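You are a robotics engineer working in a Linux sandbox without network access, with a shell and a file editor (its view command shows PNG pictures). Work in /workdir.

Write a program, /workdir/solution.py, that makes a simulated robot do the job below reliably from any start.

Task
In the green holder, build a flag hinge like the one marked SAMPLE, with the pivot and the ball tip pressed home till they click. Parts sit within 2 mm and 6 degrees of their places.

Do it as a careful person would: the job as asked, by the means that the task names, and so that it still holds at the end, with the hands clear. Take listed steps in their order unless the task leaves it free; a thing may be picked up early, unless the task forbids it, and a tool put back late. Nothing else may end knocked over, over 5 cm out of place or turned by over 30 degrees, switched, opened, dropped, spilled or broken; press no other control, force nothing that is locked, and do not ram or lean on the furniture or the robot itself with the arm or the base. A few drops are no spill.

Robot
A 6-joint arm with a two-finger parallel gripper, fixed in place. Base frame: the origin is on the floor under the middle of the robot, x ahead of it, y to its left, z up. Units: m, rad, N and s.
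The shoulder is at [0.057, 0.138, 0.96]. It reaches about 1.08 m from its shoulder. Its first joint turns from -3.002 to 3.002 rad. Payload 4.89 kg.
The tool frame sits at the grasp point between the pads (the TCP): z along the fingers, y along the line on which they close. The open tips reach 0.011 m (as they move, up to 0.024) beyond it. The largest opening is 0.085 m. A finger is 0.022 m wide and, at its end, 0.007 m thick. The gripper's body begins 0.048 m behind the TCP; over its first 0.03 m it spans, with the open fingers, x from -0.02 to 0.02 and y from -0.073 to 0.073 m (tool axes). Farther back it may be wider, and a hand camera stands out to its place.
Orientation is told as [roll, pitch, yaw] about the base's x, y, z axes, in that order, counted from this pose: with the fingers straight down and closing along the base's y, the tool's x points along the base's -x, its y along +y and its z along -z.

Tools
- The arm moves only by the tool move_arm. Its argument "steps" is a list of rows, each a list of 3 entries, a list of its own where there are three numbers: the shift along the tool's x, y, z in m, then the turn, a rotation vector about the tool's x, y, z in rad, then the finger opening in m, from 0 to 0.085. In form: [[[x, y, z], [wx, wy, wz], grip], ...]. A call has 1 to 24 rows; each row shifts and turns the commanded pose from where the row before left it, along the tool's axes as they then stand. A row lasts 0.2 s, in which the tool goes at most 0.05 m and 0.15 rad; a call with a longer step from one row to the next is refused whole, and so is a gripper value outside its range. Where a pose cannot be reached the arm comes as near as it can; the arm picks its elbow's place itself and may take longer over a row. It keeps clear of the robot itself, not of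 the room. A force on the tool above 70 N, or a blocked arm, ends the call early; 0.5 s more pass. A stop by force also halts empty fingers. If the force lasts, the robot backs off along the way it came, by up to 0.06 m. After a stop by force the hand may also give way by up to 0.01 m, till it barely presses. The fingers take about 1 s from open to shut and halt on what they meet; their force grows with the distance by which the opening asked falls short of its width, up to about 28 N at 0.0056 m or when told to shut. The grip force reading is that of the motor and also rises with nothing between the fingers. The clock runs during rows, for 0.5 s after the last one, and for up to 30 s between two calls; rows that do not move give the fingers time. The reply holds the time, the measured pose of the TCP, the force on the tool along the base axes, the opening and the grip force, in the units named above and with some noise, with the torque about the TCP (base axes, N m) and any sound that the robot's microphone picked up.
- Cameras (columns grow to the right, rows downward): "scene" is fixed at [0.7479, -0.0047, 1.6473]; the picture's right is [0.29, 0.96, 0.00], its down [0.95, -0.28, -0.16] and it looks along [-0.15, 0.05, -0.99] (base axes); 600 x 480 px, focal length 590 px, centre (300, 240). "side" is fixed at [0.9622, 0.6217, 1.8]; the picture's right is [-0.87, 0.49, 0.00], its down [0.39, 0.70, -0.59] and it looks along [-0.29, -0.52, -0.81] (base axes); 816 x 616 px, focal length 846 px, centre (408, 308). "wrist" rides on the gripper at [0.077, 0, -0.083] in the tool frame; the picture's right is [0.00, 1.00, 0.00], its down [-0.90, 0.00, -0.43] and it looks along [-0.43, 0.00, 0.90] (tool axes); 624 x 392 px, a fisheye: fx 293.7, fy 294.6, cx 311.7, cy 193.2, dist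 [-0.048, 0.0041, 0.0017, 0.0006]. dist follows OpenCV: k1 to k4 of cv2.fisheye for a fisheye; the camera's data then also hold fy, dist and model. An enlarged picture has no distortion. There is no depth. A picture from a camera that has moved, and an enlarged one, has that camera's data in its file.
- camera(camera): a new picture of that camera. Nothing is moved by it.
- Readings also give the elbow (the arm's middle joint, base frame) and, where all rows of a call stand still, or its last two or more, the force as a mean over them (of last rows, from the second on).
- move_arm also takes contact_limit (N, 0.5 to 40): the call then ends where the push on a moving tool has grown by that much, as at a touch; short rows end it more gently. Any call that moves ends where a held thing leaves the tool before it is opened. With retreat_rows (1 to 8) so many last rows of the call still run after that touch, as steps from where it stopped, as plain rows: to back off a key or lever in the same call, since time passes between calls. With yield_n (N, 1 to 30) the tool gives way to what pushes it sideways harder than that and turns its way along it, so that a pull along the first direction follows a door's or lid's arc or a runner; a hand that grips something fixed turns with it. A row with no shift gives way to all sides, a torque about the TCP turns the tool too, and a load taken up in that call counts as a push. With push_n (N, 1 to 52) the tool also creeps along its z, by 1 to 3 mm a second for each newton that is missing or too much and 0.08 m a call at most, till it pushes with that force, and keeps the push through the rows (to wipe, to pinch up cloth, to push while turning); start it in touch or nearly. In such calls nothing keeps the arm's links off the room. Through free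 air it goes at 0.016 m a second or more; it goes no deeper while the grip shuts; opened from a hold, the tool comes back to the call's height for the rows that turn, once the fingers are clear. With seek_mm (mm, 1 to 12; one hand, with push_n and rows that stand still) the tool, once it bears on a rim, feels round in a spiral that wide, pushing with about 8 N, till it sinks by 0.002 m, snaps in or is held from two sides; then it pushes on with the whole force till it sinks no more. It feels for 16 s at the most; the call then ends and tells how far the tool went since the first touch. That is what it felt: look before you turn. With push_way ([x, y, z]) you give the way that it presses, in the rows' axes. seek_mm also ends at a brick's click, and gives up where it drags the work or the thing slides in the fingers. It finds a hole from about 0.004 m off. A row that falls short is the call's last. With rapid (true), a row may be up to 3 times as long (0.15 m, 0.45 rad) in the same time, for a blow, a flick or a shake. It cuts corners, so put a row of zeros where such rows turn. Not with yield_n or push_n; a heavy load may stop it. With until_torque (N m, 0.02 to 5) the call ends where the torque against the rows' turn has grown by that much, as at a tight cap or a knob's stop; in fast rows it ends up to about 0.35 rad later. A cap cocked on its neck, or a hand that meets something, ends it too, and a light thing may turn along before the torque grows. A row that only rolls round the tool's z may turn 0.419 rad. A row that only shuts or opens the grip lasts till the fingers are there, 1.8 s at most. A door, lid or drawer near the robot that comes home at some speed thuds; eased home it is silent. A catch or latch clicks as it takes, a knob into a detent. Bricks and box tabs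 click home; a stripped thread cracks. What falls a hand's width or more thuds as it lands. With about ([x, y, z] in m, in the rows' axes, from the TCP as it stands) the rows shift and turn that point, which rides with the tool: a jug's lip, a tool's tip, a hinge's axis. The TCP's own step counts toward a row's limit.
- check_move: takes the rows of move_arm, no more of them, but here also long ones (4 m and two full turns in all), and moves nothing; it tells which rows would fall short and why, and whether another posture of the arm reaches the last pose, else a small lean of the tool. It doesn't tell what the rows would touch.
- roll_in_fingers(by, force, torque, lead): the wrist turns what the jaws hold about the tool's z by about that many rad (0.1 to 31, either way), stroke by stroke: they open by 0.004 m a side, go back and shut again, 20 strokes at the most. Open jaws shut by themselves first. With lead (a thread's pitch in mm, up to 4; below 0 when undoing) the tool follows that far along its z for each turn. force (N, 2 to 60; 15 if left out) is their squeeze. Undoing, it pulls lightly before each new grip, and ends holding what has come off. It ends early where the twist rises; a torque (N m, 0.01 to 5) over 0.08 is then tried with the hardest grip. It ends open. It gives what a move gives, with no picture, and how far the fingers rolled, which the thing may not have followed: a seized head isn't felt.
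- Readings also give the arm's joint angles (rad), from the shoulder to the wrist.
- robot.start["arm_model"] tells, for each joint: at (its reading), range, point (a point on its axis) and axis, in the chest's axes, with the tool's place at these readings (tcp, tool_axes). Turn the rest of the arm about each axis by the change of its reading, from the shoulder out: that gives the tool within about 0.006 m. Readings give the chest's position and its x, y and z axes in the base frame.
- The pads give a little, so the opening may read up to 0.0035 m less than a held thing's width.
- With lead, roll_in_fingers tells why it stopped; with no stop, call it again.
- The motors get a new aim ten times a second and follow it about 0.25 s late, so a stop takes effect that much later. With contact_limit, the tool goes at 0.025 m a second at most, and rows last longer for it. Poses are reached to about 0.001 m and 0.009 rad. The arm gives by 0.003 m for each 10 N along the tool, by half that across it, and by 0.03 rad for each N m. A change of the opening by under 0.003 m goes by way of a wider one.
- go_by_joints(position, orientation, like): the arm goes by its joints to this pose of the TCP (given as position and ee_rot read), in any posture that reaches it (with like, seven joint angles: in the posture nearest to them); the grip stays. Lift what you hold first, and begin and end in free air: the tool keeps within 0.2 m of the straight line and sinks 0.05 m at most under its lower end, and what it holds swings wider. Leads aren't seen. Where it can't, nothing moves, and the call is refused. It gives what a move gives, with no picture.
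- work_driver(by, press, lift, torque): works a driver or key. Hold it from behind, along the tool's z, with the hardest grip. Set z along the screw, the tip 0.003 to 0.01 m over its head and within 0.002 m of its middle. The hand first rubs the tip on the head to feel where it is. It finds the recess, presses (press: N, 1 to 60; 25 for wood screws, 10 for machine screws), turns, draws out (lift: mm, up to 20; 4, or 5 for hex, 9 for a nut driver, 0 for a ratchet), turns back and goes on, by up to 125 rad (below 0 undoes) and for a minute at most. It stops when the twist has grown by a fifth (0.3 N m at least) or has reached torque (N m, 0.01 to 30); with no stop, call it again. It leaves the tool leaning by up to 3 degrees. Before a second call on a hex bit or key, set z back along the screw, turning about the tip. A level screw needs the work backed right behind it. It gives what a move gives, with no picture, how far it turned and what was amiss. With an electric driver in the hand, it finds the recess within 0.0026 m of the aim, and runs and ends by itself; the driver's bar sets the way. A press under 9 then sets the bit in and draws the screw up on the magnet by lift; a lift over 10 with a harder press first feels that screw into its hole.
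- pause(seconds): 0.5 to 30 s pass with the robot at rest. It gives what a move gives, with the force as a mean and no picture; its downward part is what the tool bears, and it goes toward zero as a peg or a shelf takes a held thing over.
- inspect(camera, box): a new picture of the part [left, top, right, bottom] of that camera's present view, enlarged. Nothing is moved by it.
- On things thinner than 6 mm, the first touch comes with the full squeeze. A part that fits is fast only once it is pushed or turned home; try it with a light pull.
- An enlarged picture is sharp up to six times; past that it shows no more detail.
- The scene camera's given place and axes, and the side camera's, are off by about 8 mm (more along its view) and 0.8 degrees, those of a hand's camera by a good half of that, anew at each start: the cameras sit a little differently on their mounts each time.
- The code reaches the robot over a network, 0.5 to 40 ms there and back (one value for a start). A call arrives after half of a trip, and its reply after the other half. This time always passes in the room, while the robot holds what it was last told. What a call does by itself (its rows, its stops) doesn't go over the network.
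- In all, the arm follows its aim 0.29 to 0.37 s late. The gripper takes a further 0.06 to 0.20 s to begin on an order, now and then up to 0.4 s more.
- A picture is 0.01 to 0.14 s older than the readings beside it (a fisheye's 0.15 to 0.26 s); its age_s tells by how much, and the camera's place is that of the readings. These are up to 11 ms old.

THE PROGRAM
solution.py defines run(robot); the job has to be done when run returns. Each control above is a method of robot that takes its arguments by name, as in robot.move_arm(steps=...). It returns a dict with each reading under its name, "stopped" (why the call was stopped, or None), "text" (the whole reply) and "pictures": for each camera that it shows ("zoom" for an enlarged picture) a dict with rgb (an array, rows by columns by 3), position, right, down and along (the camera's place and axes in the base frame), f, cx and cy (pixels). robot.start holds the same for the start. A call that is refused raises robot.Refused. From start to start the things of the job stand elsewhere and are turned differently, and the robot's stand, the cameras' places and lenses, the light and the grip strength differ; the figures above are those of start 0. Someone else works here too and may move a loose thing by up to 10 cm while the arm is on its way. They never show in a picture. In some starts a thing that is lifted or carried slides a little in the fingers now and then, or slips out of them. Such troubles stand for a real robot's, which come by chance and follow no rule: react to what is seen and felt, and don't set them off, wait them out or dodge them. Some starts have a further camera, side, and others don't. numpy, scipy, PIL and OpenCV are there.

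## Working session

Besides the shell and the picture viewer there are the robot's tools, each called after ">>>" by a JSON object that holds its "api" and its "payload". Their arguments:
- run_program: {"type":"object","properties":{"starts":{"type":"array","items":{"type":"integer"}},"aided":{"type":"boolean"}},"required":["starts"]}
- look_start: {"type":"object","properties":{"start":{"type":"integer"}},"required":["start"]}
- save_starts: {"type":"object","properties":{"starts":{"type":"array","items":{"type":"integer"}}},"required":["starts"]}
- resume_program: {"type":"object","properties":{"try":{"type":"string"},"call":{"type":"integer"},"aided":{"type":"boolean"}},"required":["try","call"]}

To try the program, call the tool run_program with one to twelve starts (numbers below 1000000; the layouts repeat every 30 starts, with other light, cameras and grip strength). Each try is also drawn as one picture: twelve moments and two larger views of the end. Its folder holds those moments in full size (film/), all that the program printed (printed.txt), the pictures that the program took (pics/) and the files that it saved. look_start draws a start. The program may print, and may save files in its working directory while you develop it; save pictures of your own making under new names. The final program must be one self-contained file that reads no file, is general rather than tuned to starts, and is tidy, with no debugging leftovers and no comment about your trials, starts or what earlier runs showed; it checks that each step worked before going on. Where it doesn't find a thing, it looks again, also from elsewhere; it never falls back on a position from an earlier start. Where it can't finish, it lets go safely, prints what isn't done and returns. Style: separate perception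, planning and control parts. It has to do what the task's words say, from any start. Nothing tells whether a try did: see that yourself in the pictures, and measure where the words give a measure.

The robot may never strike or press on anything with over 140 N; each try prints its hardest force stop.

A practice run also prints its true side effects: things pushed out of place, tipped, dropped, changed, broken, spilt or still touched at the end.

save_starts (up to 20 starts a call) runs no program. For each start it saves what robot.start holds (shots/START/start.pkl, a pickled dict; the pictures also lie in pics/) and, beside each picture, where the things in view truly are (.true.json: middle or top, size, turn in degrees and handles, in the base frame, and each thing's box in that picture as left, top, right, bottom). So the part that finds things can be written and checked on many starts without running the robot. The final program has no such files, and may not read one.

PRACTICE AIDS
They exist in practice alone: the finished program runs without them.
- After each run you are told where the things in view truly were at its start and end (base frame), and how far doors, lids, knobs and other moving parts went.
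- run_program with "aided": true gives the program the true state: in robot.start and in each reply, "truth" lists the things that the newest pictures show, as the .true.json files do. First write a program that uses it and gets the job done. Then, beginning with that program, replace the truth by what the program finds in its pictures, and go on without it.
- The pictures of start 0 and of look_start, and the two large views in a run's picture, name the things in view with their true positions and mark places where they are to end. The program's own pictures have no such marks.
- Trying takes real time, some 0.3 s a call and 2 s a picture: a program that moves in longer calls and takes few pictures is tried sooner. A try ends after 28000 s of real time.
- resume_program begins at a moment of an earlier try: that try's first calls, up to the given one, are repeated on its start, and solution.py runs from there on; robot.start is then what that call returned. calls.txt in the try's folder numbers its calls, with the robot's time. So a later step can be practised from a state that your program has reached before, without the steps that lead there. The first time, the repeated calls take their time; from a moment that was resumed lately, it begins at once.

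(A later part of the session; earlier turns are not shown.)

View /workdir/pics/a.png

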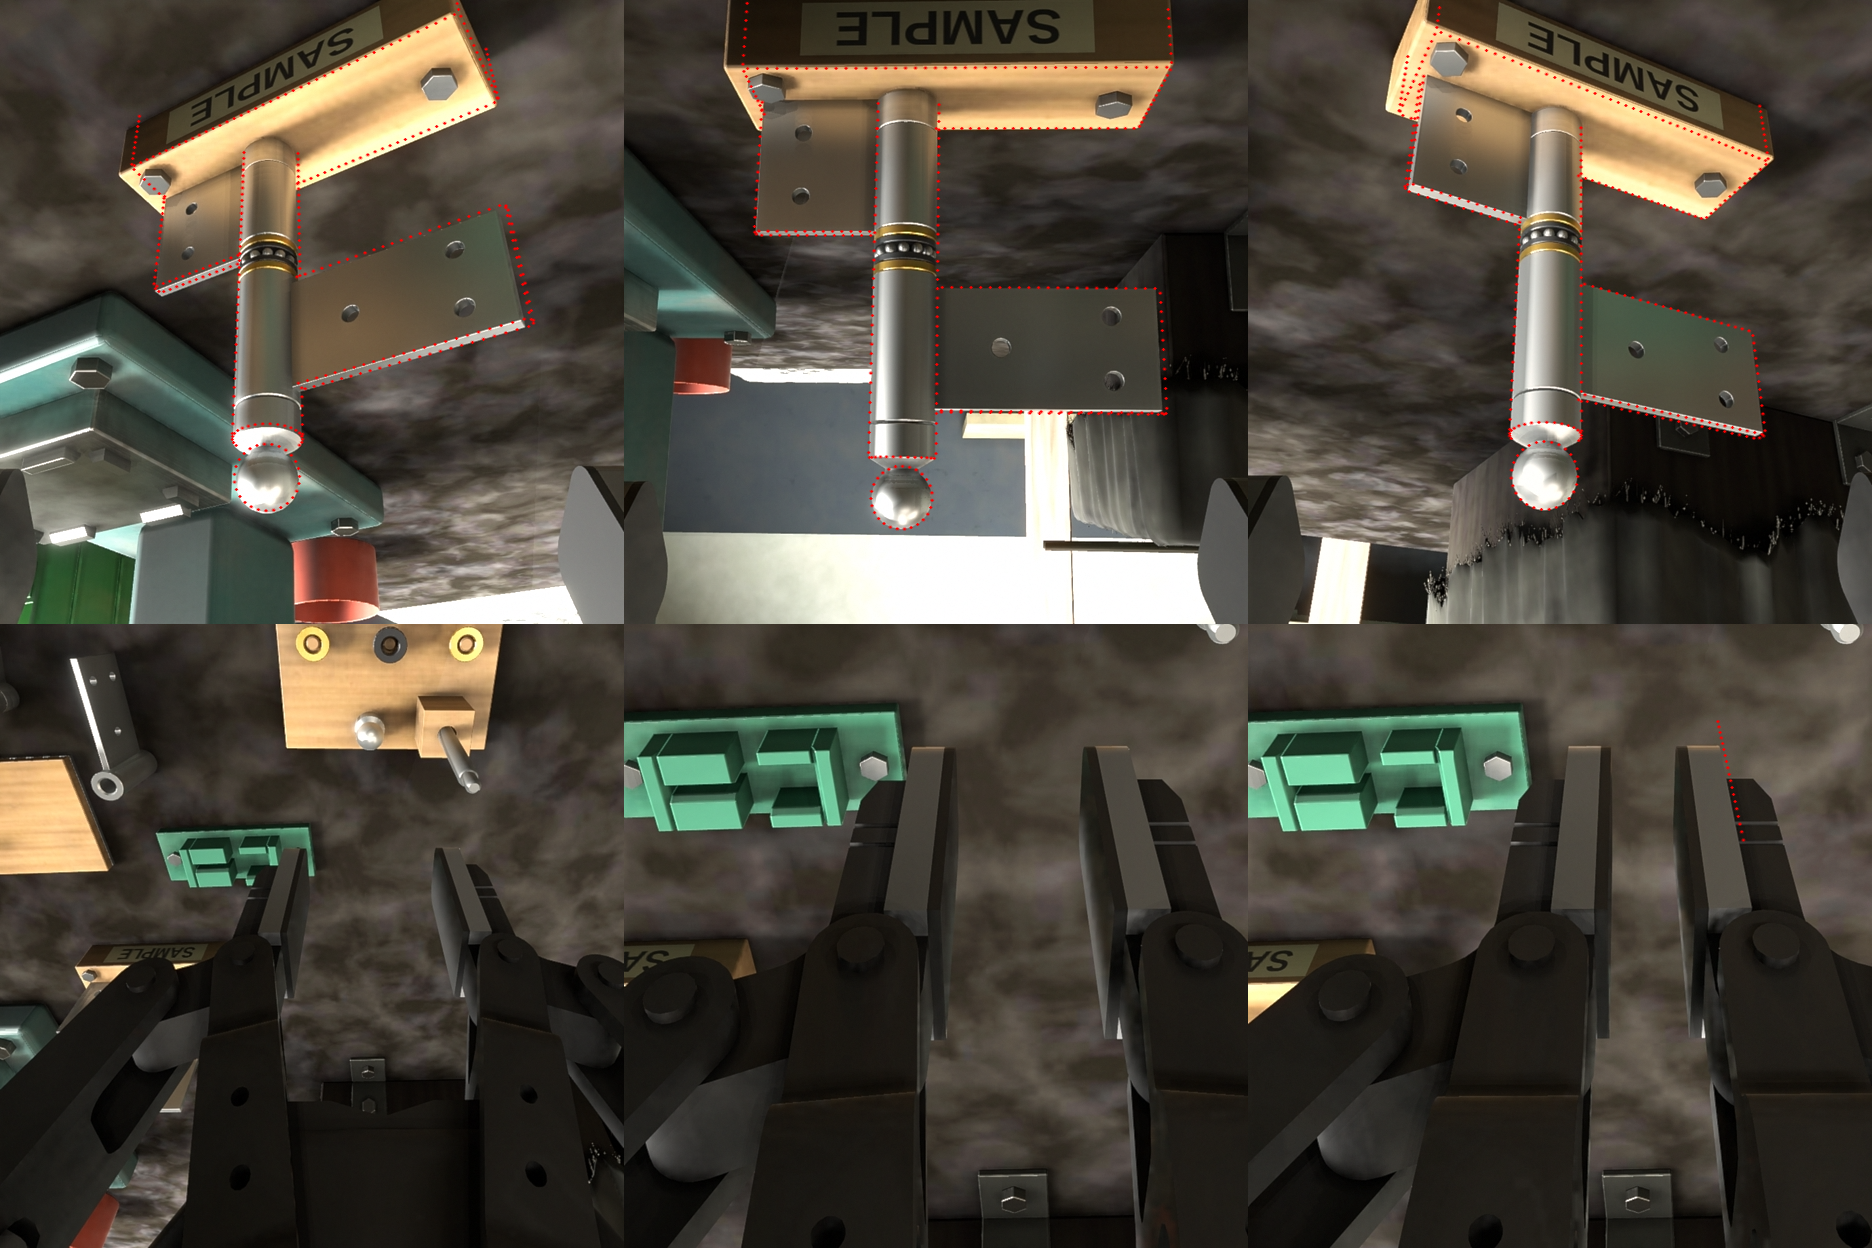

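```bash
cd /workdir; ls -la . dev runs; cat dev/s00_head.py dev/s01_models.py
```

```text
.:
total 32
drwxr-xr-x  7 agent agent 4096 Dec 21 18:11 .
drwxr-xr-x 22 root  root  4096 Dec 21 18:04 ..
drwxr-xr-x  2 agent agent 4096 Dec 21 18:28 dev
drwxr-xr-x  2 agent agent 4096 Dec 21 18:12 pics
drwxr-xr-x  5 agent agent 4096 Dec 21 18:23 runs
drwxr-xr-x 32 agent agent 4096 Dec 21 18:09 shots
-rw-r--r--  1 agent agent 3724 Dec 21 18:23 solution.py
drwxr-xr-x  3 agent agent 4096 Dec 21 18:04 start0

dev:
total 96
drwxr-xr-x 2 agent agent  4096 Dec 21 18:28 .
drwxr-xr-x 7 agent agent  4096 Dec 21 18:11 ..
-rw-r--r-- 1 agent agent  2379 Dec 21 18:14 base.py
-rw-r--r-- 1 agent agent  4422 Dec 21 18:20 g1.py
-rw-r--r-- 1 agent agent  4760 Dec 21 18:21 g2.py
-rw-r--r-- 1 agent agent   576 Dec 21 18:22 g3.py
-rw-r--r-- 1 agent agent  3849 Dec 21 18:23 g4.py
-rw-r--r-- 1 agent agent   813 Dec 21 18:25 g5.py
-rw-r--r-- 1 agent agent  2515 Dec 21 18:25 g6.py
-rw-r--r-- 1 agent agent  2922 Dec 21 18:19 geo.py
-rw-r--r-- 1 agent agent   926 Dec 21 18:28 lib.py
-rw-r--r-- 1 agent agent   310 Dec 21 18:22 mount0.pkl
-rw-r--r-- 1 agent agent 10339 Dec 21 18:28 s00_head.py
-rw-r--r-- 1 agent agent  5512 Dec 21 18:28 s01_models.py
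-rw-r--r-- 1 agent agent 13078 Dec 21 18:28 s02_fit.py
-rw-r--r-- 1 agent agent  1542 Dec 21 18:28 t1.py

runs:
total 20
drwxr-xr-x 5 agent agent 4096 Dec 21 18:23 .
drwxr-xr-x 7 agent agent 4096 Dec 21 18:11 ..
drwxr-xr-x 4 agent agent 4096 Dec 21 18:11 003_start0
drwxr-xr-x 4 agent agent 4096 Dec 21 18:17 004_start0
drwxr-xr-x 4 agent agent 4096 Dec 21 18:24 005_start0
"""Builds a flag hinge in the green holder.

From the bottom up the hinge is: short wing, pivot (pressed home), washer, ball race, washer,
long wing (its leaf opposite the short one) and ball tip (pressed home).

The file has five parts: geometry and part models, perception, planning, control, and the job.
Lengths are in metres; a pose is a 4 x 4 matrix in the robot's base frame.
"""
import functools
import itertools

import cv2
import numpy as np
from scipy import ndimage
from scipy.spatial.transform import Rotation

MM = 1e-3
EX, EY, EZ = np.eye(3)


class Trouble(Exception):
    """A step did not work out; the caller may look again and retry."""


# ======================================================================================
# Geometry and part models
# ======================================================================================

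def unit(v):
    v = np.asarray(v, float)
    return v / np.maximum(np.linalg.norm(v, axis=-1, keepdims=True), 1e-12)


def turn(vector):
    """Rotation matrix of a rotation vector."""
    return cv2.Rodrigues(np.array(vector, float))[0]


def turn_vector(rotation):
    return Rotation.from_matrix(rotation).as_rotvec()


def pose(rotation=None, at=(0, 0, 0)):
    out = np.eye(4)
    if rotation is not None:
        out[:3, :3] = rotation
    out[:3, 3] = at
    return out


def inverse(p):
    return pose(p[:3, :3].T, -p[:3, :3].T @ p[:3, 3])


def carry(p, points):
    """The points, given in the frame p, in the frame that p is given in."""
    return np.asarray(points, float) @ p[:3, :3].T + p[:3, 3]


def shifted(p, by):
    return pose(p[:3, :3], p[:3, 3] + by)


def frame(z, x):
    """Rotation with this z axis whose x axis is as near to x as can be."""
    z = unit(z)
    x = unit(np.asarray(x, float) - z * np.dot(x, z))
    return np.column_stack([x, np.cross(z, x), z])


def level(angle):
    return np.array([np.cos(angle), np.sin(angle), 0.0])


def heading(v):
    return float(np.arctan2(v[1], v[0]))


def wrap(angle):
    return (angle + np.pi) % (2 * np.pi) - np.pi


def angle_between(a, b):
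    return float(np.arccos(np.clip(np.dot(unit(a), unit(b)), -1, 1)))


def tilt(p):
    return angle_between(p[:3, 2], EZ)


def gap(a, b):
    """Distance and angle between two poses."""
    return (float(np.linalg.norm(a[:3, 3] - b[:3, 3])),
            float(np.linalg.norm(turn_vector(a[:3, :3].T @ b[:3, :3]))))


def between(a, b, share):
    rotation = a[:3, :3] @ turn(share * turn_vector(a[:3, :3].T @ b[:3, :3]))
    return pose(rotation, a[:3, 3] + share * (b[:3, 3] - a[:3, 3]))


class Shape:
    """A rigid thing in its own frame, described in millimetres.

    It holds sampled edges with the normals of the faces that meet there, turned surfaces whose
    outlines depend on the viewpoint, and convex solids for hiding edges and keeping clear.
    """

    def __init__(self, name, spacing=1.5):
        self.name = name
        self.spacing = spacing
        self.edges = np.zeros((0, 4, 3))    # point, tangent and two face normals
        self.cones = []                     # r0, z0, r1, z1 about the z axis
        self.balls = []                     # radius, height of the centre
        self.solids = []                    # outward normals, offsets, centre, bounding radius
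        self.skin = np.zeros((0, 3))        # points spread over the surface

    def _add_edges(self, points, tangents, first, second):
        rows = np.broadcast_arrays(points * MM, unit(tangents), unit(first), unit(second))
        self.edges = np.concatenate([self.edges, np.stack(rows, axis=1)])

    def _add_solid(self, normals, offsets, skin):
        centre = (skin.min(0) + skin.max(0)) / 2
        radius = np.linalg.norm(skin - centre, axis=1).max()
        self.solids.append((np.array(normals, float), np.array(offsets, float) * MM,
                            centre * MM, radius * MM))
        self.skin = np.concatenate([self.skin, skin * MM])

    def line(self, a, b, first, second):
        a, b = np.array(a, float), np.array(b, float)
        count = max(2, round(np.linalg.norm(b - a) / self.spacing))
        share = (np.arange(count)[:, None] + 0.5) / count
        self._add_edges(a + share * (b - a), b - a, first, second)
        return self

    def circle(self, radius, centre, first, second, axis=EZ):
        """A round edge; the face normals are given as (outward, along the axis)."""
        count = max(10, round(2 * np.pi * radius / (0.7 * self.spacing)))
        angles = (np.arange(count) + 0.5) * 2 * np.pi / count
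        out = np.column_stack([np.cos(angles), np.sin(angles), 0 * angles]) @ frame(axis, EX).T
        self._add_edges(np.array(centre, float) + radius * out, np.cross(axis, out),
                        first[0] * out + first[1] * axis, second[0] * out + second[1] * axis)
        return self

    def rod(self, radius, z0, z1, x=0.0, y=0.0):
        """A solid cylinder along z."""
        out = np.array([level(a) for a in np.arange(16) * np.pi / 8])
        heights = np.linspace(z0, z1, int((z1 - z0) / 6) + 2)
        skin = np.concatenate([radius * out + [x, y, z] for z in heights])
        self._add_solid([*out, EZ, -EZ], [*(radius + out @ [x, y, 0]), z1, -z0], skin)
        return self

    def block(self, xs, ys, zs):
        """A solid box."""
        axes = [np.linspace(a, b, int((b - a) / 6) + 2) for a, b in (xs, ys, zs)]
        grid = np.stack(np.meshgrid(*axes), -1).reshape(-1, 3)
        low, high = np.array([xs, ys, zs], float).T
        outer = (np.isclose(grid, low) | np.isclose(grid, high)).any(axis=1)
        self._add_solid([*np.eye(3), *-np.eye(3)], [*high, *-low], grid[outer])
        return self

    def box(self, xs, ys, zs, without=()):
        """A solid box with its edges, less those of the faces named like '-z' in without."""
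        spans = np.array([xs, ys, zs], float)
        for i, j in ((0, 1), (0, 2), (1, 2)):
            for u, v in itertools.product((0, 1), repeat=2):
                if {"-+"[u] + "xyz"[i], "-+"[v] + "xyz"[j]} & set(without):
                    continue
                ends = spans.T.copy()
                ends[:, i], ends[:, j] = spans[i, u], spans[j, v]
                self.line(*ends, np.eye(3)[i] * (2 * u - 1), np.eye(3)[j] * (2 * v - 1))
        return self.block(xs, ys, zs)

    def turned(self, profile):
        """The edges and outlines of a profile of (radius, z), run with the material on its left."""
        profile = np.array(profile, float)
        steps = np.diff(profile, axis=0)
        normals = unit(np.column_stack([steps[:, 1], -steps[:, 0]]))
        for i in range(1, len(profile) - 1):
            self.circle(profile[i, 0], (0, 0, profile[i, 1]), normals[i - 1], normals[i])
        for i, step in enumerate(steps):
            if step[1] > 2.5:
                self.cones.append(np.concatenate(profile[i:i + 2]) * MM)
        return self

    def ball(self, radius, z):
        self.balls.append((radius * MM, z * MM))
        out = unit([d for d in itertools.product((-1, 0, 1), repeat=3) if any(d)])
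        self._add_solid(out, 0.96 * radius + out[:, 2] * z, radius * out + [0, 0, z])
        return self

    def outline(self, eye):
        """Points and tangents of the edges and outlines that face an eye in the shape's frame."""
        rays = unit(eye - self.edges[:, 0])
        facing = np.einsum("ij,ikj->ik", rays, self.edges[:, 2:]).max(axis=1) > 0.06
        points, tangents = [self.edges[facing, 0]], [self.edges[facing, 1]]
        away, bearing = np.hypot(eye[0], eye[1]), heading(eye)
        for r0, z0, r1, z1 in self.cones:
            grazing = r0 + (r1 - r0) * (eye[2] - z0) / (z1 - z0)
            if abs(grazing) < 0.95 * away:
                count = max(2, round((z1 - z0) / MM / self.spacing))
                share = (np.arange(count)[:, None] + 0.5) / count
                for side in (-1, 1):
                    out = level(bearing + side * np.arccos(grazing / away))
                    a, b = r0 * out + z0 * EZ, r1 * out + z1 * EZ
                    points.append(a + share * (b - a))
                    tangents.append(np.tile(unit(b - a), (count, 1)))
        for radius, z in self.balls:
            ray = eye - z * EZ
            sine = radius / np.linalg.norm(ray)
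            axes = frame(ray, np.cross(ray, [0.3, 0.5, 0.1]))
            angles = np.arange(0, 2 * np.pi, 0.7 * self.spacing * MM / radius)
            out = np.column_stack([np.cos(angles), np.sin(angles)]) @ axes[:, :2].T
            points.append(z * EZ + radius * (sine * axes[:, 2] + np.sqrt(1 - sine ** 2) * out))
            tangents.append(np.cross(axes[:, 2], out))
        return np.concatenate(points), np.concatenate(tangents)

    def hides(self, points, eye, shrink):
        """Which points the solids, made smaller by shrink, hide from the eye (own frame)."""
        hidden = np.zeros(len(points), bool)
        rays = eye - points
        for normals, offsets, centre, radius in self.solids:
            near = np.flatnonzero(np.linalg.norm(np.cross(unit(rays), centre - points), axis=1) < radius)
            room = offsets - shrink - points[near] @ normals.T
            rate = rays[near] @ normals.T
            limit = room / np.where(np.abs(rate) < 1e-12, 1e-12, rate)
            enter = np.where(rate <= -1e-12, limit, 0).max(axis=1, initial=0)
            leave = np.where(rate > -1e-12, limit, 1).min(axis=1, initial=1)
            hidden[near[enter < leave]] = True
        return hidden

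    def distance(self, points):
        """Lower bound of each point's distance from the solids (own frame); negative inside."""
        return np.min([(points @ n.T - d).max(axis=1) for n, d, _, _ in self.solids], axis=0)


class Body:
    """A shape at a pose."""

    def __init__(self, shape, where, quality=0.0):
        self.shape, self.pose, self.quality = shape, where, quality

    @property
    def at(self):
        return self.pose[:3, 3]

    @property
    def middle(self):
        return carry(self.pose, (self.shape.skin.min(0) + self.shape.skin.max(0)) / 2)

    @property
    def radius(self):
        return float(np.linalg.norm(np.ptp(self.shape.skin, axis=0))) / 2

    def skin(self):
        return carry(self.pose, self.shape.skin)

    def distance(self, points):
        return self.shape.distance(carry(inverse(self.pose), points))


KNUCKLE = 46            # height of a wing's knuckle, mm
BORE_FLOOR = 11         # height of the bottom of the short wing's blind bore, mm
PIVOT_LENGTH = 105
BOARD_TOP = 10          # thickness of the wooden boards, mm
HOLDER_FLOOR = 8        # thickness of the holder's base, mm
HOLDER_WALL = 16


def wing_shape(name, length, leaf, holes, blind):
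    """Knuckle along z from its lower end, leaf along x."""
    mouth = [(6.25, KNUCKLE), (5.25, KNUCKLE - 1), (5.25, KNUCKLE - 2)]
    foot = [(0, 0)] if blind else [(r, KNUCKLE - z) for r, z in mouth[::-1]]
    shape = Shape(name).turned([*foot, (10, 0), (10, KNUCKLE), *mouth]).rod(10, 0, KNUCKLE)
    shape.box((10, length), (-2, 2), leaf, without=["-x"])
    for (x, z), side in itertools.product(holes, (-1, 1)):
        shape.circle(2.9, (x, 2 * side, z), (0, side), (0, side), EY)
    if blind:
        shape.circle(10, (0, 0, BORE_FLOOR), (1, 0), (1, 0))
    return shape


def ring_shape(name, radius, height):
    profile = [(5.25, 1), (5.8, 0), (radius, 0), (radius, height), (5.8, height), (5.25, height - 1)]
    return Shape(name, 1.0).turned(profile).rod(radius, 0, height)


def pivot_shape():
    shape = Shape("pivot").turned([(0, 0), (3.8, 0), (4.95, 1.2), (4.95, 93.6), (4.0, 95)])
    shape.turned([(3.5, 95), (3.5, 103.7), (2.3, PIVOT_LENGTH), (0, PIVOT_LENGTH)])
    return shape.rod(5, 0, 95).rod(3.5, 95, PIVOT_LENGTH)


def tip_shape():
    shape = Shape("ball tip", 1.0).turned([(3.7, 1), (4.4, 0), (10, 0), (10, 9.7), (8, 11.2)])
    return shape.rod(10, 0, 10).ball(9, 21.3)


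def holder_shape():
    """Origin on the floor of the pocket under the knuckle's axis, x along the leaf's slot."""
    shape = Shape("holder", 2.0).box((-41.8, 79.8), (-23.8, 23.8), (-HOLDER_FLOOR, 0))
    wall = (0, HOLDER_WALL + 0.2)
    for side in (-1, 1):
        shape.box((-10.25, 10.25), sorted((12.4 * side, 18 * side)), wall, without=["-z"])
        shape.box((22.3, 48.4), sorted((4.35 * side, 18 * side)), wall, without=["-z"])
        shape.box(sorted((19 + 31.5 * side, 19 + 37 * side)), (-18, 18), wall, without=["-z"])
        for x0, x1 in ((-18, 10), (22, 56)):
            shape.line((x0, 18 * side, 0), (x1, 18 * side, 0), side * EY, side * EY)
        shape.line((19 + 37 * side, -18, 0), (19 + 37 * side, 18, 0), side * EX, side * EX)
        bolt = [[19 + 50.1 * side, 0, 4] + 6.1 * level(np.pi * (2 * i + 1) / 6) for i in range(7)]
        for a, b in itertools.pairwise(bolt):
            shape.line(a, b, EZ, EZ)
        shape.rod(6, 0, 4, x=19 + 50.1 * side)
    return shape


RING_PEGS = [(-46, -22, 20), (0, -22, 20), (46, -22, 20)]     # seats on the parts board, mm
PIVOT_SOCKET = (-35, 27, BOARD_TOP)


def parts_board_shape():
    shape = Shape("parts board", 3.0).box((-70, 70), (-50, 50), (0, BOARD_TOP), without=["-z"])
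    shape.box((-50, -20), (12, 42), (BOARD_TOP, 45.3), without=["-z"])
    for x, y, z in RING_PEGS:
        shape.rod(7, BOARD_TOP, z, x, y)
    return shape


def peg_board_shape():
    shape = Shape("peg board", 3.0).box((-62, 62), (-50, 50), (0, BOARD_TOP), without=["-z"])
    return shape.circle(4.3, (35, 24, 36), (0, 1), (0, 1)).rod(4.5, BOARD_TOP, 36, 35, 24)


def sample_shape():
    """Origin on the bench under the hinge's axis, x along the short wing's leaf."""
    foot = 30
    shape = Shape("sample", 3.0).box((-80, 50), (-20, 20), (0, foot), without=["-z"])
    shape.turned([(10, foot), (10, foot + 116), (8, foot + 117.5)]).rod(10, foot, foot + 116)
    shape.box((10, 48), (-2, 2), (foot, foot + 46), without=["-x", "-z"])
    shape.box((-78, -10), (-2, 2), (foot + 64, foot + 102), without=["+x"])
    return shape.ball(9, foot + 127.3)


SHORT = wing_shape("short wing", 48, (0, KNUCKLE), [(34.2, 12), (34.2, 34)], blind=True)
LONG = wing_shape("long wing", 78, (4, 42), [(30.2, 23), (64.4, 13), (64.4, 33)], blind=False)
WASHER = ring_shape("washer", 9.7, 3)
RACE = ring_shape("ball race", 10, 7.6)
PIVOT = pivot_shape()
TIP = tip_shape()
HOLDER = holder_shape()
PARTS_BOARD = parts_board_shape()
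PEG_BOARD = peg_board_shape()
SAMPLE = sample_shape()
WINGS = (SHORT, LONG)
RINGS = (WASHER, RACE)

# The hinge from the bottom up: each part with the height of its lower end in the holder, mm.
HINGE = [(SHORT, 0), (PIVOT, BORE_FLOOR), (WASHER, 46), (RACE, 49), (WASHER, 57), (LONG, 60),
         (TIP, 106)]

WIDEST = 0.085          # largest finger opening
PAD = 11                # half the width of a finger, mm


def finger_reach(opening):
    """How far the finger tips stand out beyond the TCP."""
    return np.sqrt(57.15 ** 2 - max(opening / MM / 2 - 6.2, 0) ** 2) * MM - 33.15 * MM


@functools.lru_cache(maxsize=None)
def hand_shape(opening_mm):
    """The gripper with its camera and the last link of the arm, in the tool frame."""
    tip, half = finger_reach(opening_mm * MM) / MM, opening_mm / 2
    shape = Shape("hand")
    for side in (-1, 1):
        def across(inner, outer):
            return sorted((side * inner, side * outer))
        shape.block((-PAD, PAD), across(half, half + 7), (tip - 38, tip))
        shape.block((-8, 8), across(half + 7, half + 13), (tip - 38, tip - 7))
        shape.block((-18, 18), across(half + 2, half + 29), (tip - 56, tip - 38))
    shape.block((-20, 20), (-58 - half * 0.4, 58 + half * 0.4), (-100, -48))
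    shape.block((-55, -30), (-16, 16), (-126, -84)).block((38, 101), (-16, 16), (-132, -84))
    return shape.rod(40, -215, -100)


def hand(tool, opening):
    return Body(hand_shape(round(opening / MM)), tool)
```

```bash
cd /workdir; cat dev/s02_fit.py dev/lib.py dev/t1.py dev/base.py
```

```text
# ======================================================================================
# Perception: pictures, and fitting shapes to their edges
# ======================================================================================

NOMINAL_MOUNT = pose(frame([-0.4303, 0, 0.9027], EY), [0.0769, 0, -0.0829])
BINS = 8                # number of edge directions that are told apart
PICTURE_JITTER = 0.12 * MM


class Mount:
    """The wrist camera's pose in the tool frame; all its pictures share one."""

    def __init__(self):
        self.pose = NOMINAL_MOUNT.copy()


def gradients(rgb, blur):
    """Colour structure tensor (xx, xy, yy) and the strength that counts as an edge."""
    smooth = cv2.GaussianBlur(rgb.astype(np.float32), (0, 0), blur)
    gx, gy = (cv2.Sobel(smooth, cv2.CV_32F, *d, scale=0.125) for d in ((1, 0), (0, 1)))
    tensor = np.dstack([(gx * gx).mean(2), (gx * gy).mean(2), (gy * gy).mean(2)])
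    strength = np.sqrt(tensor[::3, ::3, 0] + tensor[::3, ::3, 2])
    return tensor, max(1.3, 2.2 * float(np.median(strength[strength > 0.01])))


def edge_maps(rgb, tolerance, valid=None):
    """For each edge direction, how near each pixel is to such an edge (0 to 255)."""
    tensor, floor = gradients(rgb, 0.8)
    xx, xy, yy = cv2.split(tensor)
    strength = np.sqrt(xx + yy)
    angle = 0.5 * np.arctan2(2 * xy, xx - yy)
    steps = [(16 * strength * f(angle)).astype(np.int16) for f in (np.cos, np.sin)]
    ridge = cv2.Canny(*steps, 16 * floor, 16 * floor, L2gradient=True) > 0
    ridge &= strength > 1.5 * cv2.GaussianBlur(strength, (0, 0), 4) - 6
    if valid is not None:
        ridge &= valid
    maps = np.zeros((BINS, *ridge.shape), np.uint8)
    for k in range(BINS):
        along = ridge & (np.abs(np.cos(angle - k * np.pi / BINS)) > np.cos(0.85 * np.pi / BINS))
        for edges, worth in ((along, 150), (along & (strength > 2.5 * floor), 255)):
            away = cv2.distanceTransform((~edges).astype(np.uint8), cv2.DIST_L2, 3)
            near = worth * np.clip(1 - (np.minimum(away, tolerance) / tolerance) ** 2, 0, 1)
            maps[k] = np.maximum(maps[k], near.astype(np.uint8))
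    return maps


def direction_bin(normals):
    return np.round(np.arctan2(normals[:, 1], normals[:, 0]) * BINS / np.pi).astype(int) % BINS


class View:
    """An undistorted picture from the wrist camera."""

    def __init__(self, picture, tool, opening, mount):
        self.rgb, self.f = picture["rgb"], picture["f"]
        self.centre = np.array([picture["cx"], picture["cy"]]) - 0.5
        self.size = np.array(self.rgb.shape[1::-1])
        self.tool, self.hand, self.mount = tool, hand(tool, opening), mount
        self.tensor, self.floor = gradients(self.rgb, 0.9)
        self._maps = {}

    @property
    def eye(self):
        return self.tool @ self.mount.pose

    def project(self, points):
        local = carry(inverse(self.eye), points)
        return self.f * local[..., :2] / np.maximum(local[..., 2:], 1e-3) + self.centre

    def inside(self, pixels, margin=2):
        return ((pixels > margin) & (pixels < self.size - 1 - margin)).all(axis=-1)

    def scale(self, point):
        """Pixels per metre at a point."""
        return self.f / max(carry(inverse(self.eye), point)[2], 1e-3)

    def unhidden(self, points, others):
        eye = self.eye[:3, 3]
        seen = np.ones(len(points), bool)
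        for other in (self.hand, *others):
            back = inverse(other.pose)
            shrink = -0.2 * MM if other is self.hand else 0.6 * MM
            seen &= ~other.shape.hides(carry(back, points), carry(back, eye), shrink)
        return seen

    def outline(self, body, others=()):
        """The body's visible edge points (own frame), their pixels and their picture normals."""
        eye = carry(inverse(body.pose), self.eye[:3, 3])
        points, tangents = body.shape.outline(eye)
        world = carry(body.pose, points)
        pixels = self.project(world)
        step = self.project(world + MM * tangents @ body.pose[:3, :3].T) - pixels
        keep = self.inside(pixels) & (np.linalg.norm(step, axis=1) > 0.2 * MM * self.scale(body.at))
        keep[keep] = ~body.shape.hides(points[keep], eye, 1.1 * MM)
        keep[keep] = self.unhidden(world[keep], others)
        return points[keep], pixels[keep], unit(step[keep])[:, ::-1] * [-1, 1]

    def edges_across(self, pixels, normals, reach):
        """Offsets and weights of the three best edges along each normal, within reach pixels."""
        steps = np.arange(-int(reach) - 1, int(reach) + 2)
        grid = (pixels[:, None] + steps[:, None] * normals[:, None]).astype(np.float32)
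        xx, xy, yy = cv2.split(cv2.remap(self.tensor, grid, None, cv2.INTER_LINEAR))
        nx, ny = normals[:, :1], normals[:, 1:]
        across = nx * nx * xx + 2 * nx * ny * xy + ny * ny * yy
        strength = np.sqrt(np.maximum(across - 3 * (xx + yy - across), 0))
        before, here, after = strength[:, :-2], strength[:, 1:-1], strength[:, 2:]
        peak = (here >= before) & (here > after) & (here > self.floor)
        offset = steps[1:-1] + 0.5 * (before - after) / np.minimum(before - 2 * here + after, -1e-6)
        weight = np.where(peak, np.minimum(here / (10 * self.floor), 1) ** 0.6, 0)
        best = np.argsort(-weight * np.exp(-(steps[1:-1] / reach) ** 2), axis=1)[:, :3]
        weight = np.take_along_axis(weight, best, 1)
        return np.where(weight > 0, np.take_along_axis(offset, best, 1), 0), weight

    def maps(self, point, tolerance):
        """Edge maps for things near a point, and the factor by which they are reduced."""
        scale = self.scale(point)
        factor = min(1.0, round(2.5 / (scale * MM), 1) or 0.1)
        key = factor, max(2, round(tolerance * scale * factor))
        if key not in self._maps:
            small = cv2.resize(self.rgb, None, fx=factor, fy=factor, interpolation=cv2.INTER_AREA)
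            self._maps[key] = edge_maps(small, key[1])
        return self._maps[key], factor

    def colours(self, points, others=()):
        """The colours at those of the points that are in view."""
        pixels = self.project(points)
        pixels = np.round(pixels[self.inside(pixels) & self.unhidden(points, others)]).astype(int)
        return self.rgb[pixels[:, 1], pixels[:, 0]].astype(float)


def shift_scores(views, body, shifts, others=(), tolerance=1.2 * MM):
    """For each shift of the body, the share of its outline that falls on edges."""
    total, count = np.zeros(len(shifts)), 1e-9
    for view in views:
        points, _, normals = view.outline(body, others)
        if len(points) < 8:
            continue
        pick = np.linspace(0, len(points) - 1, min(len(points), 140)).astype(int)
        maps, factor = view.maps(body.middle, tolerance)
        pixels = (view.project(carry(body.pose, points[pick]) + shifts[:, None]) + 0.5) * factor
        pixels = np.clip(pixels.astype(int), 0, np.array(maps.shape[:0:-1]) - 1)
        total += maps[direction_bin(normals[pick]), pixels[..., 1], pixels[..., 0]].sum(axis=1) / 255
        count += len(pick)
    return total / count


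def lattice(spans, step, axes=np.eye(3)):
    """Shifts on a grid that runs from -span to span along each of the axes (columns)."""
    ticks = [np.arange(-int(span / step), int(span / step) + 1) * step for span in spans]
    return np.stack(np.meshgrid(*ticks), -1).reshape(-1, 3) @ axes.T


def best_shift(views, body, shifts, others=()):
    scores = shift_scores(views, body, shifts, others)
    best = int(np.argmax(scores - 2 * np.linalg.norm(shifts, axis=1)))
    return Body(body.shape, shifted(body.pose, shifts[best]), float(scores[best]))


class Matches:
    """Edge points of a body in one view, with the picture's edges near them."""

    def __init__(self, view, body, reach, others=()):
        self.view = view
        self.points, self.pixels, self.normals = view.outline(body, others)
        self.scale = view.scale(body.middle)
        self.reach = max(2.5, reach * self.scale)
        self.offsets = self.weights = np.zeros((0, 3))
        if len(self.points):
            self.offsets, self.weights = view.edges_across(self.pixels, self.normals, self.reach)

    def pull(self, where, jitter, sharpness):
        """Residuals (pixels), their weights, and their gradients by the points' places."""
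        eye = self.view.eye
        world = carry(where, self.points)
        local = carry(inverse(eye), world)
        moved = self.view.project(world) + jitter * self.scale - self.pixels
        misses = (moved * self.normals).sum(axis=1)[:, None] - self.offsets
        spread = max(0.6, self.reach / sharpness)
        belief = self.weights * np.exp(-0.5 * (misses / spread) ** 2)
        total = belief.sum(axis=1) + 1e-12
        residuals = (belief * misses).sum(axis=1) / total
        weights = total / (total + 0.15) / (4 * spread ** 2)
        depthwise = -(self.normals * local[:, :2]).sum(axis=1) / local[:, 2]
        slopes = np.column_stack([self.normals, depthwise]) * (self.view.f / local[:, 2:])
        return world, residuals, weights, slopes @ eye[:3, :3].T

    def support(self):
        """How many of the points have an edge right at them."""
        close = np.abs(self.offsets) < max(1.2, 0.3 * MM * self.scale)
        return float(np.minimum((self.weights * close).max(axis=1, initial=0) * 2.5, 1).sum())


class Doubt:
    """How far a body may be from its guessed pose: along and about three axes (columns)."""

    def __init__(self, along, about, axes=np.eye(3)):
        self.axes = axes
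        self.weights = 1 / np.concatenate([np.broadcast_to(along, 3), np.broadcast_to(about, 3)]) ** 2


def adjust(matches, body, guess, doubt, jitters, mount=None, sharpness=(2, 2.5, 3, 4, 5)):
    """Gauss-Newton steps on the body's pose, each picture's small jitter and perhaps the mount."""
    size = 12 + jitters.size
    prior = np.concatenate([doubt.weights, [(8 * MM) ** -2] * 3, [0.015 ** -2] * 3,
                            [PICTURE_JITTER ** -2] * jitters.size])
    for sharp in sharpness:
        middle = body.middle
        state = np.zeros(size)
        state[:3] = (middle - guess.middle) @ doubt.axes
        state[3:6] = turn_vector(body.pose[:3, :3] @ guess.pose[:3, :3].T) @ doubt.axes
        state[12:] = jitters.ravel()
        if mount:
            error = inverse(NOMINAL_MOUNT) @ mount.pose
            state[6:12] = [*error[:3, 3], *turn_vector(error[:3, :3])]
        normal, right = np.diag(prior), -prior * state
        for i, match in enumerate(matches):
            world, residuals, weights, slopes = match.pull(body.pose, jitters[i], sharp)
            jacobian = np.zeros((len(world), size))
            jacobian[:, :3] = slopes @ doubt.axes
            jacobian[:, 3:6] = np.cross(world - middle, slopes) @ doubt.axes
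            jacobian[:, 12 + 2 * i:14 + 2 * i] = match.normals * match.scale
            if mount:
                eye = match.view.eye
                jacobian[:, 6:9] = -slopes @ eye[:3, :3]
                jacobian[:, 9:12] = -np.cross(world - eye[:3, 3], slopes) @ eye[:3, :3]
            normal += jacobian.T @ (jacobian * weights[:, None])
            right -= jacobian.T @ (weights * residuals)
        step = np.linalg.solve(normal, right)
        rotation = turn(doubt.axes @ step[3:6])
        body = Body(body.shape, pose(rotation @ body.pose[:3, :3],
                                     middle + rotation @ (body.at - middle) + doubt.axes @ step[:3]))
        jitters += step[12:].reshape(-1, 2)
        if mount:
            mount.pose = mount.pose @ pose(turn(step[9:12]), step[6:9])
    return body


def quality(views, body, others=()):
    """The share of the body's visible outline that the pictures show."""
    matches = [Matches(view, body, 0.5 * MM, others) for view in views]
    return sum(m.support() for m in matches) / max(sum(len(m.points) for m in matches), 30)


def fit(views, start, doubt, others=(), reaches=(2.0, 1.2, 0.7, 0.5), guess=None):
    """The pose near start at which the shape's outline lies best on the pictures' edges."""
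    body, jitters = start, np.zeros((len(views), 2))
    for reach in reaches:
        matches = [Matches(view, body, reach * MM, others) for view in views]
        body = adjust(matches, body, guess or start, doubt, jitters)
    body.quality = quality(views, body, others)
    return body


def calibrate(views, holders, mount):
    """Sets the mount from the holder as fitted in each view alone; returns the holder."""
    doubt, jitters = Doubt(20 * MM, (0.01, 0.01, 0.2)), np.zeros((len(views), 2))
    guess = Body(HOLDER, pose(turn(EZ * heading(holders[0].pose[:3, 0])), holders[0].at))
    matches = [Matches(view, holder, 0.5 * MM) for view, holder in zip(views, holders)]
    holder = adjust(matches, guess, guess, doubt, jitters, mount, np.geomspace(0.02, 4, 14))
    for _ in range(3):
        matches = [Matches(view, holder, 0.6 * MM) for view in views]
        holder = adjust(matches, holder, guess, doubt, jitters, mount)
    holder.quality = quality(views, holder)
    return holder

import glob,pickle,time,sys,json,re
for _f in sorted(glob.glob('/workdir/dev/s[0-9][0-9]_*.py')): exec(compile(open(_f).read(),_f,'exec'))
np.set_printoptions(suppress=True,linewidth=170,precision=3)
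def draw(v,bodies,k=1,others=()):
    im=cv2.resize(v.rgb,None,fx=k,fy=k,interpolation=cv2.INTER_CUBIC)
    for b in bodies:
        for u in v.outline(b,others)[1]: cv2.circle(im,tuple(np.round(((u+.5)*k-.5)*16).astype(int).tolist()),14,(255,0,0),-1,cv2.LINE_AA,4)
    return im
def sheet(ims,cols,name='/workdir/pics/a.png',scale=1):
    ims=list(ims)
    while len(ims)%cols: ims.append(ims[0]*0)
    M=np.vstack([np.hstack(ims[i:i+cols]) for i in range(0,len(ims),cols)]); cv2.imwrite(name,cv2.resize(M,None,fx=scale,fy=scale,interpolation=cv2.INTER_AREA)[...,::-1])
def show(b): return f"{b.shape.name} {np.round(b.at*1e3,2)} axis {np.round(b.pose[:3,2],3)} yaw {np.degrees(heading(b.pose[:3,0])):.1f} q {b.quality:.2f}"
exec(open('/workdir/dev/lib.py').read())
L=pickle.load(open('/workdir/runs/004_start0/geo0.pkl','rb')); mount=Mount()
VS=[View(z,pose(frame(z['along'],z['right'])@NOMINAL_MOUNT[:3,:3].T,z['p0']),z['w'],mount) for z in L]
t=time.time(); H=Body(HOLDER,pose(turn(EZ*-1.56),[.862,.083,.758])); hs=[]
for v in VS[:5]:
    b=best_shift([v],H,lattice((.012,.012,.004),.001,v.eye[:3,:3])); q=b.quality; b=fit([v],b,Doubt(.01,.03)); hs.append(b); print(round(q,2),show(b))
h=calibrate(VS[:5],hs,mount); e=inverse(NOMINAL_MOUNT)@mount.pose; print(show(h),e[:3,3]*1e3,np.degrees(turn_vector(e[:3,:3])),time.time()-t)
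for sh,p,vs in [(SHORT,pose(turn(EZ*2.87),[.726,-.074,.75]),VS[5:10]),(LONG,pose(turn(EZ*3.12),[.777,.009,.75]),VS[10:15]),(WASHER,pose(None,[.698,.146,.77]),VS[35:40]),(RACE,pose(None,[.701,.192,.77]),VS[30:35]),(PIVOT,pose(None,[.749,.204,.76]),VS[20:25]),(TIP,pose(None,[.749,.158,.76]),VS[25:28]+VS[29:30])]:
    t=time.time(); b=fit(vs,Body(sh,p),Doubt(.005,.1)); print(show(b),round(time.time()-t,2),[round(quality([v],b),2) for v in vs])
    for pair in ((0,1),(2,3),(0,3)): print('    ',show(fit([vs[i] for i in pair],Body(sh,p),Doubt(.005,.1))))
s=Body(SAMPLE,pose(turn(EZ*-np.pi/2),[.97,-.051,.75])); s=best_shift(VS[45:48],s,lattice((.04,.02,.004),.002)); s=fit(VS[45:48],s,Doubt(.005,.05)); print(show(s))
sheet([draw(v,[s]) for v in VS[45:48]]+[draw(VS[i],[VS[i].hand and Body(Shape('x').box((-11,11),(w/2,w/2+7),(finger_reach(w*MM)/MM-38,finger_reach(w*MM)/MM)),VS[i].tool)]) for i,w in((50,40.7),(51,20.4),(52,10.5))],3)
import numpy as np, cv2, pickle
from scipy.spatial.transform import Rotation as Rot
R0=np.diag([-1.,1,-1])
def rot_of(r): return Rot.from_euler('xyz',r['ee_rot']).as_matrix()@R0
def Rz(a): return Rot.from_euler('z',a).as_matrix()
def Ry(a): return Rot.from_euler('y',a).as_matrix()
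def Rx(a): return Rot.from_euler('x',a).as_matrix()
class Arm:
    def __init__(s,robot):
        s.robot=robot; s.r=robot.start; s.p=np.array(s.r['position']); s.R=rot_of(s.r); s.g=0.085
    def go(s,p,R=None,g=None,step=0.045,rest=0,**kw):
        p=np.array(p,float); R=s.R if R is None else R; g=s.g if g is None else g
        rv=Rot.from_matrix(s.R.T@R).as_rotvec()
        n=max(1,int(np.ceil(max(np.linalg.norm(p-s.p)/step,np.linalg.norm(rv)/0.14))))
        rows=[];Rc=s.R.copy()
        for i in range(n):
            rows.append([list(Rc.T@(p-s.p)/n),list(rv/n),g]); Rc=Rc@Rot.from_rotvec(rv/n).as_matrix()
        rows+=[[[0,0,0],[0,0,0],g]]*rest
        for i in range(0,len(rows),24):
            s.r=s.robot.move_arm(steps=rows[i:i+24],**kw)
            if s.r['stopped']: break
        s.g=g
        if s.r['stopped']: print('STOP',s.r['text']); s.p=np.array(s.r['position']); s.R=rot_of(s.r)
        else: s.p=p; s.R=R
        return s.r
def zoom(robot,cam,box): return robot.inspect(camera=cam,box=[int(b) for b in box])['pictures']['zoom']
CAM=np.array([0.077,0,-0.083])
CAX=np.array([[0,1,0],[-0.9027,0,-0.4303],[-0.4303,0,0.9027]])
def fish(v):
    v=np.atleast_2d(v); r=np.hypot(v[:,0],v[:,1]); t=np.arctan2(r,v[:,2]); td=t*(1-0.048*t**2+0.0041*t**4+0.0017*t**6+0.0006*t**8)
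    return np.c_[311.7+293.7*td*v[:,0]/np.maximum(r,1e-9),193.2+294.6*td*v[:,1]/np.maximum(r,1e-9)]
def shot(a,target,half,log=None,name=''):
    R=rot_of(a.r); p=np.array(a.r['position'])
    v=CAX@(R.T@(np.array(target)-p)-CAM); u=fish(v)[0]; h=max(52,294*half/np.linalg.norm(v))
    box=[max(0,u[0]-h),max(0,u[1]-h),min(624,u[0]+h),min(392,u[1]+h)]
    r=a.robot.inspect(camera='wrist',box=[int(b) for b in box]); z=r['pictures']['zoom']
    z=dict(z,p=r.get('position'),e=r.get('ee_rot'),p0=a.r['position'],e0=a.r['ee_rot'],w=a.r['gripper_width'],name=name,box=box)
    if log is not None: log.append(z)
    return z
def view(a,target,yaw,lean,dist,off=0.0):
    R=Rz(yaw)@Ry(-lean)@R0
    d=CAX[2]*np.cos(off)-CAX[1]*np.sin(off)
    p=np.array(target)-R@(CAM+d*dist)
    return a.go(p,R,rest=2)
```

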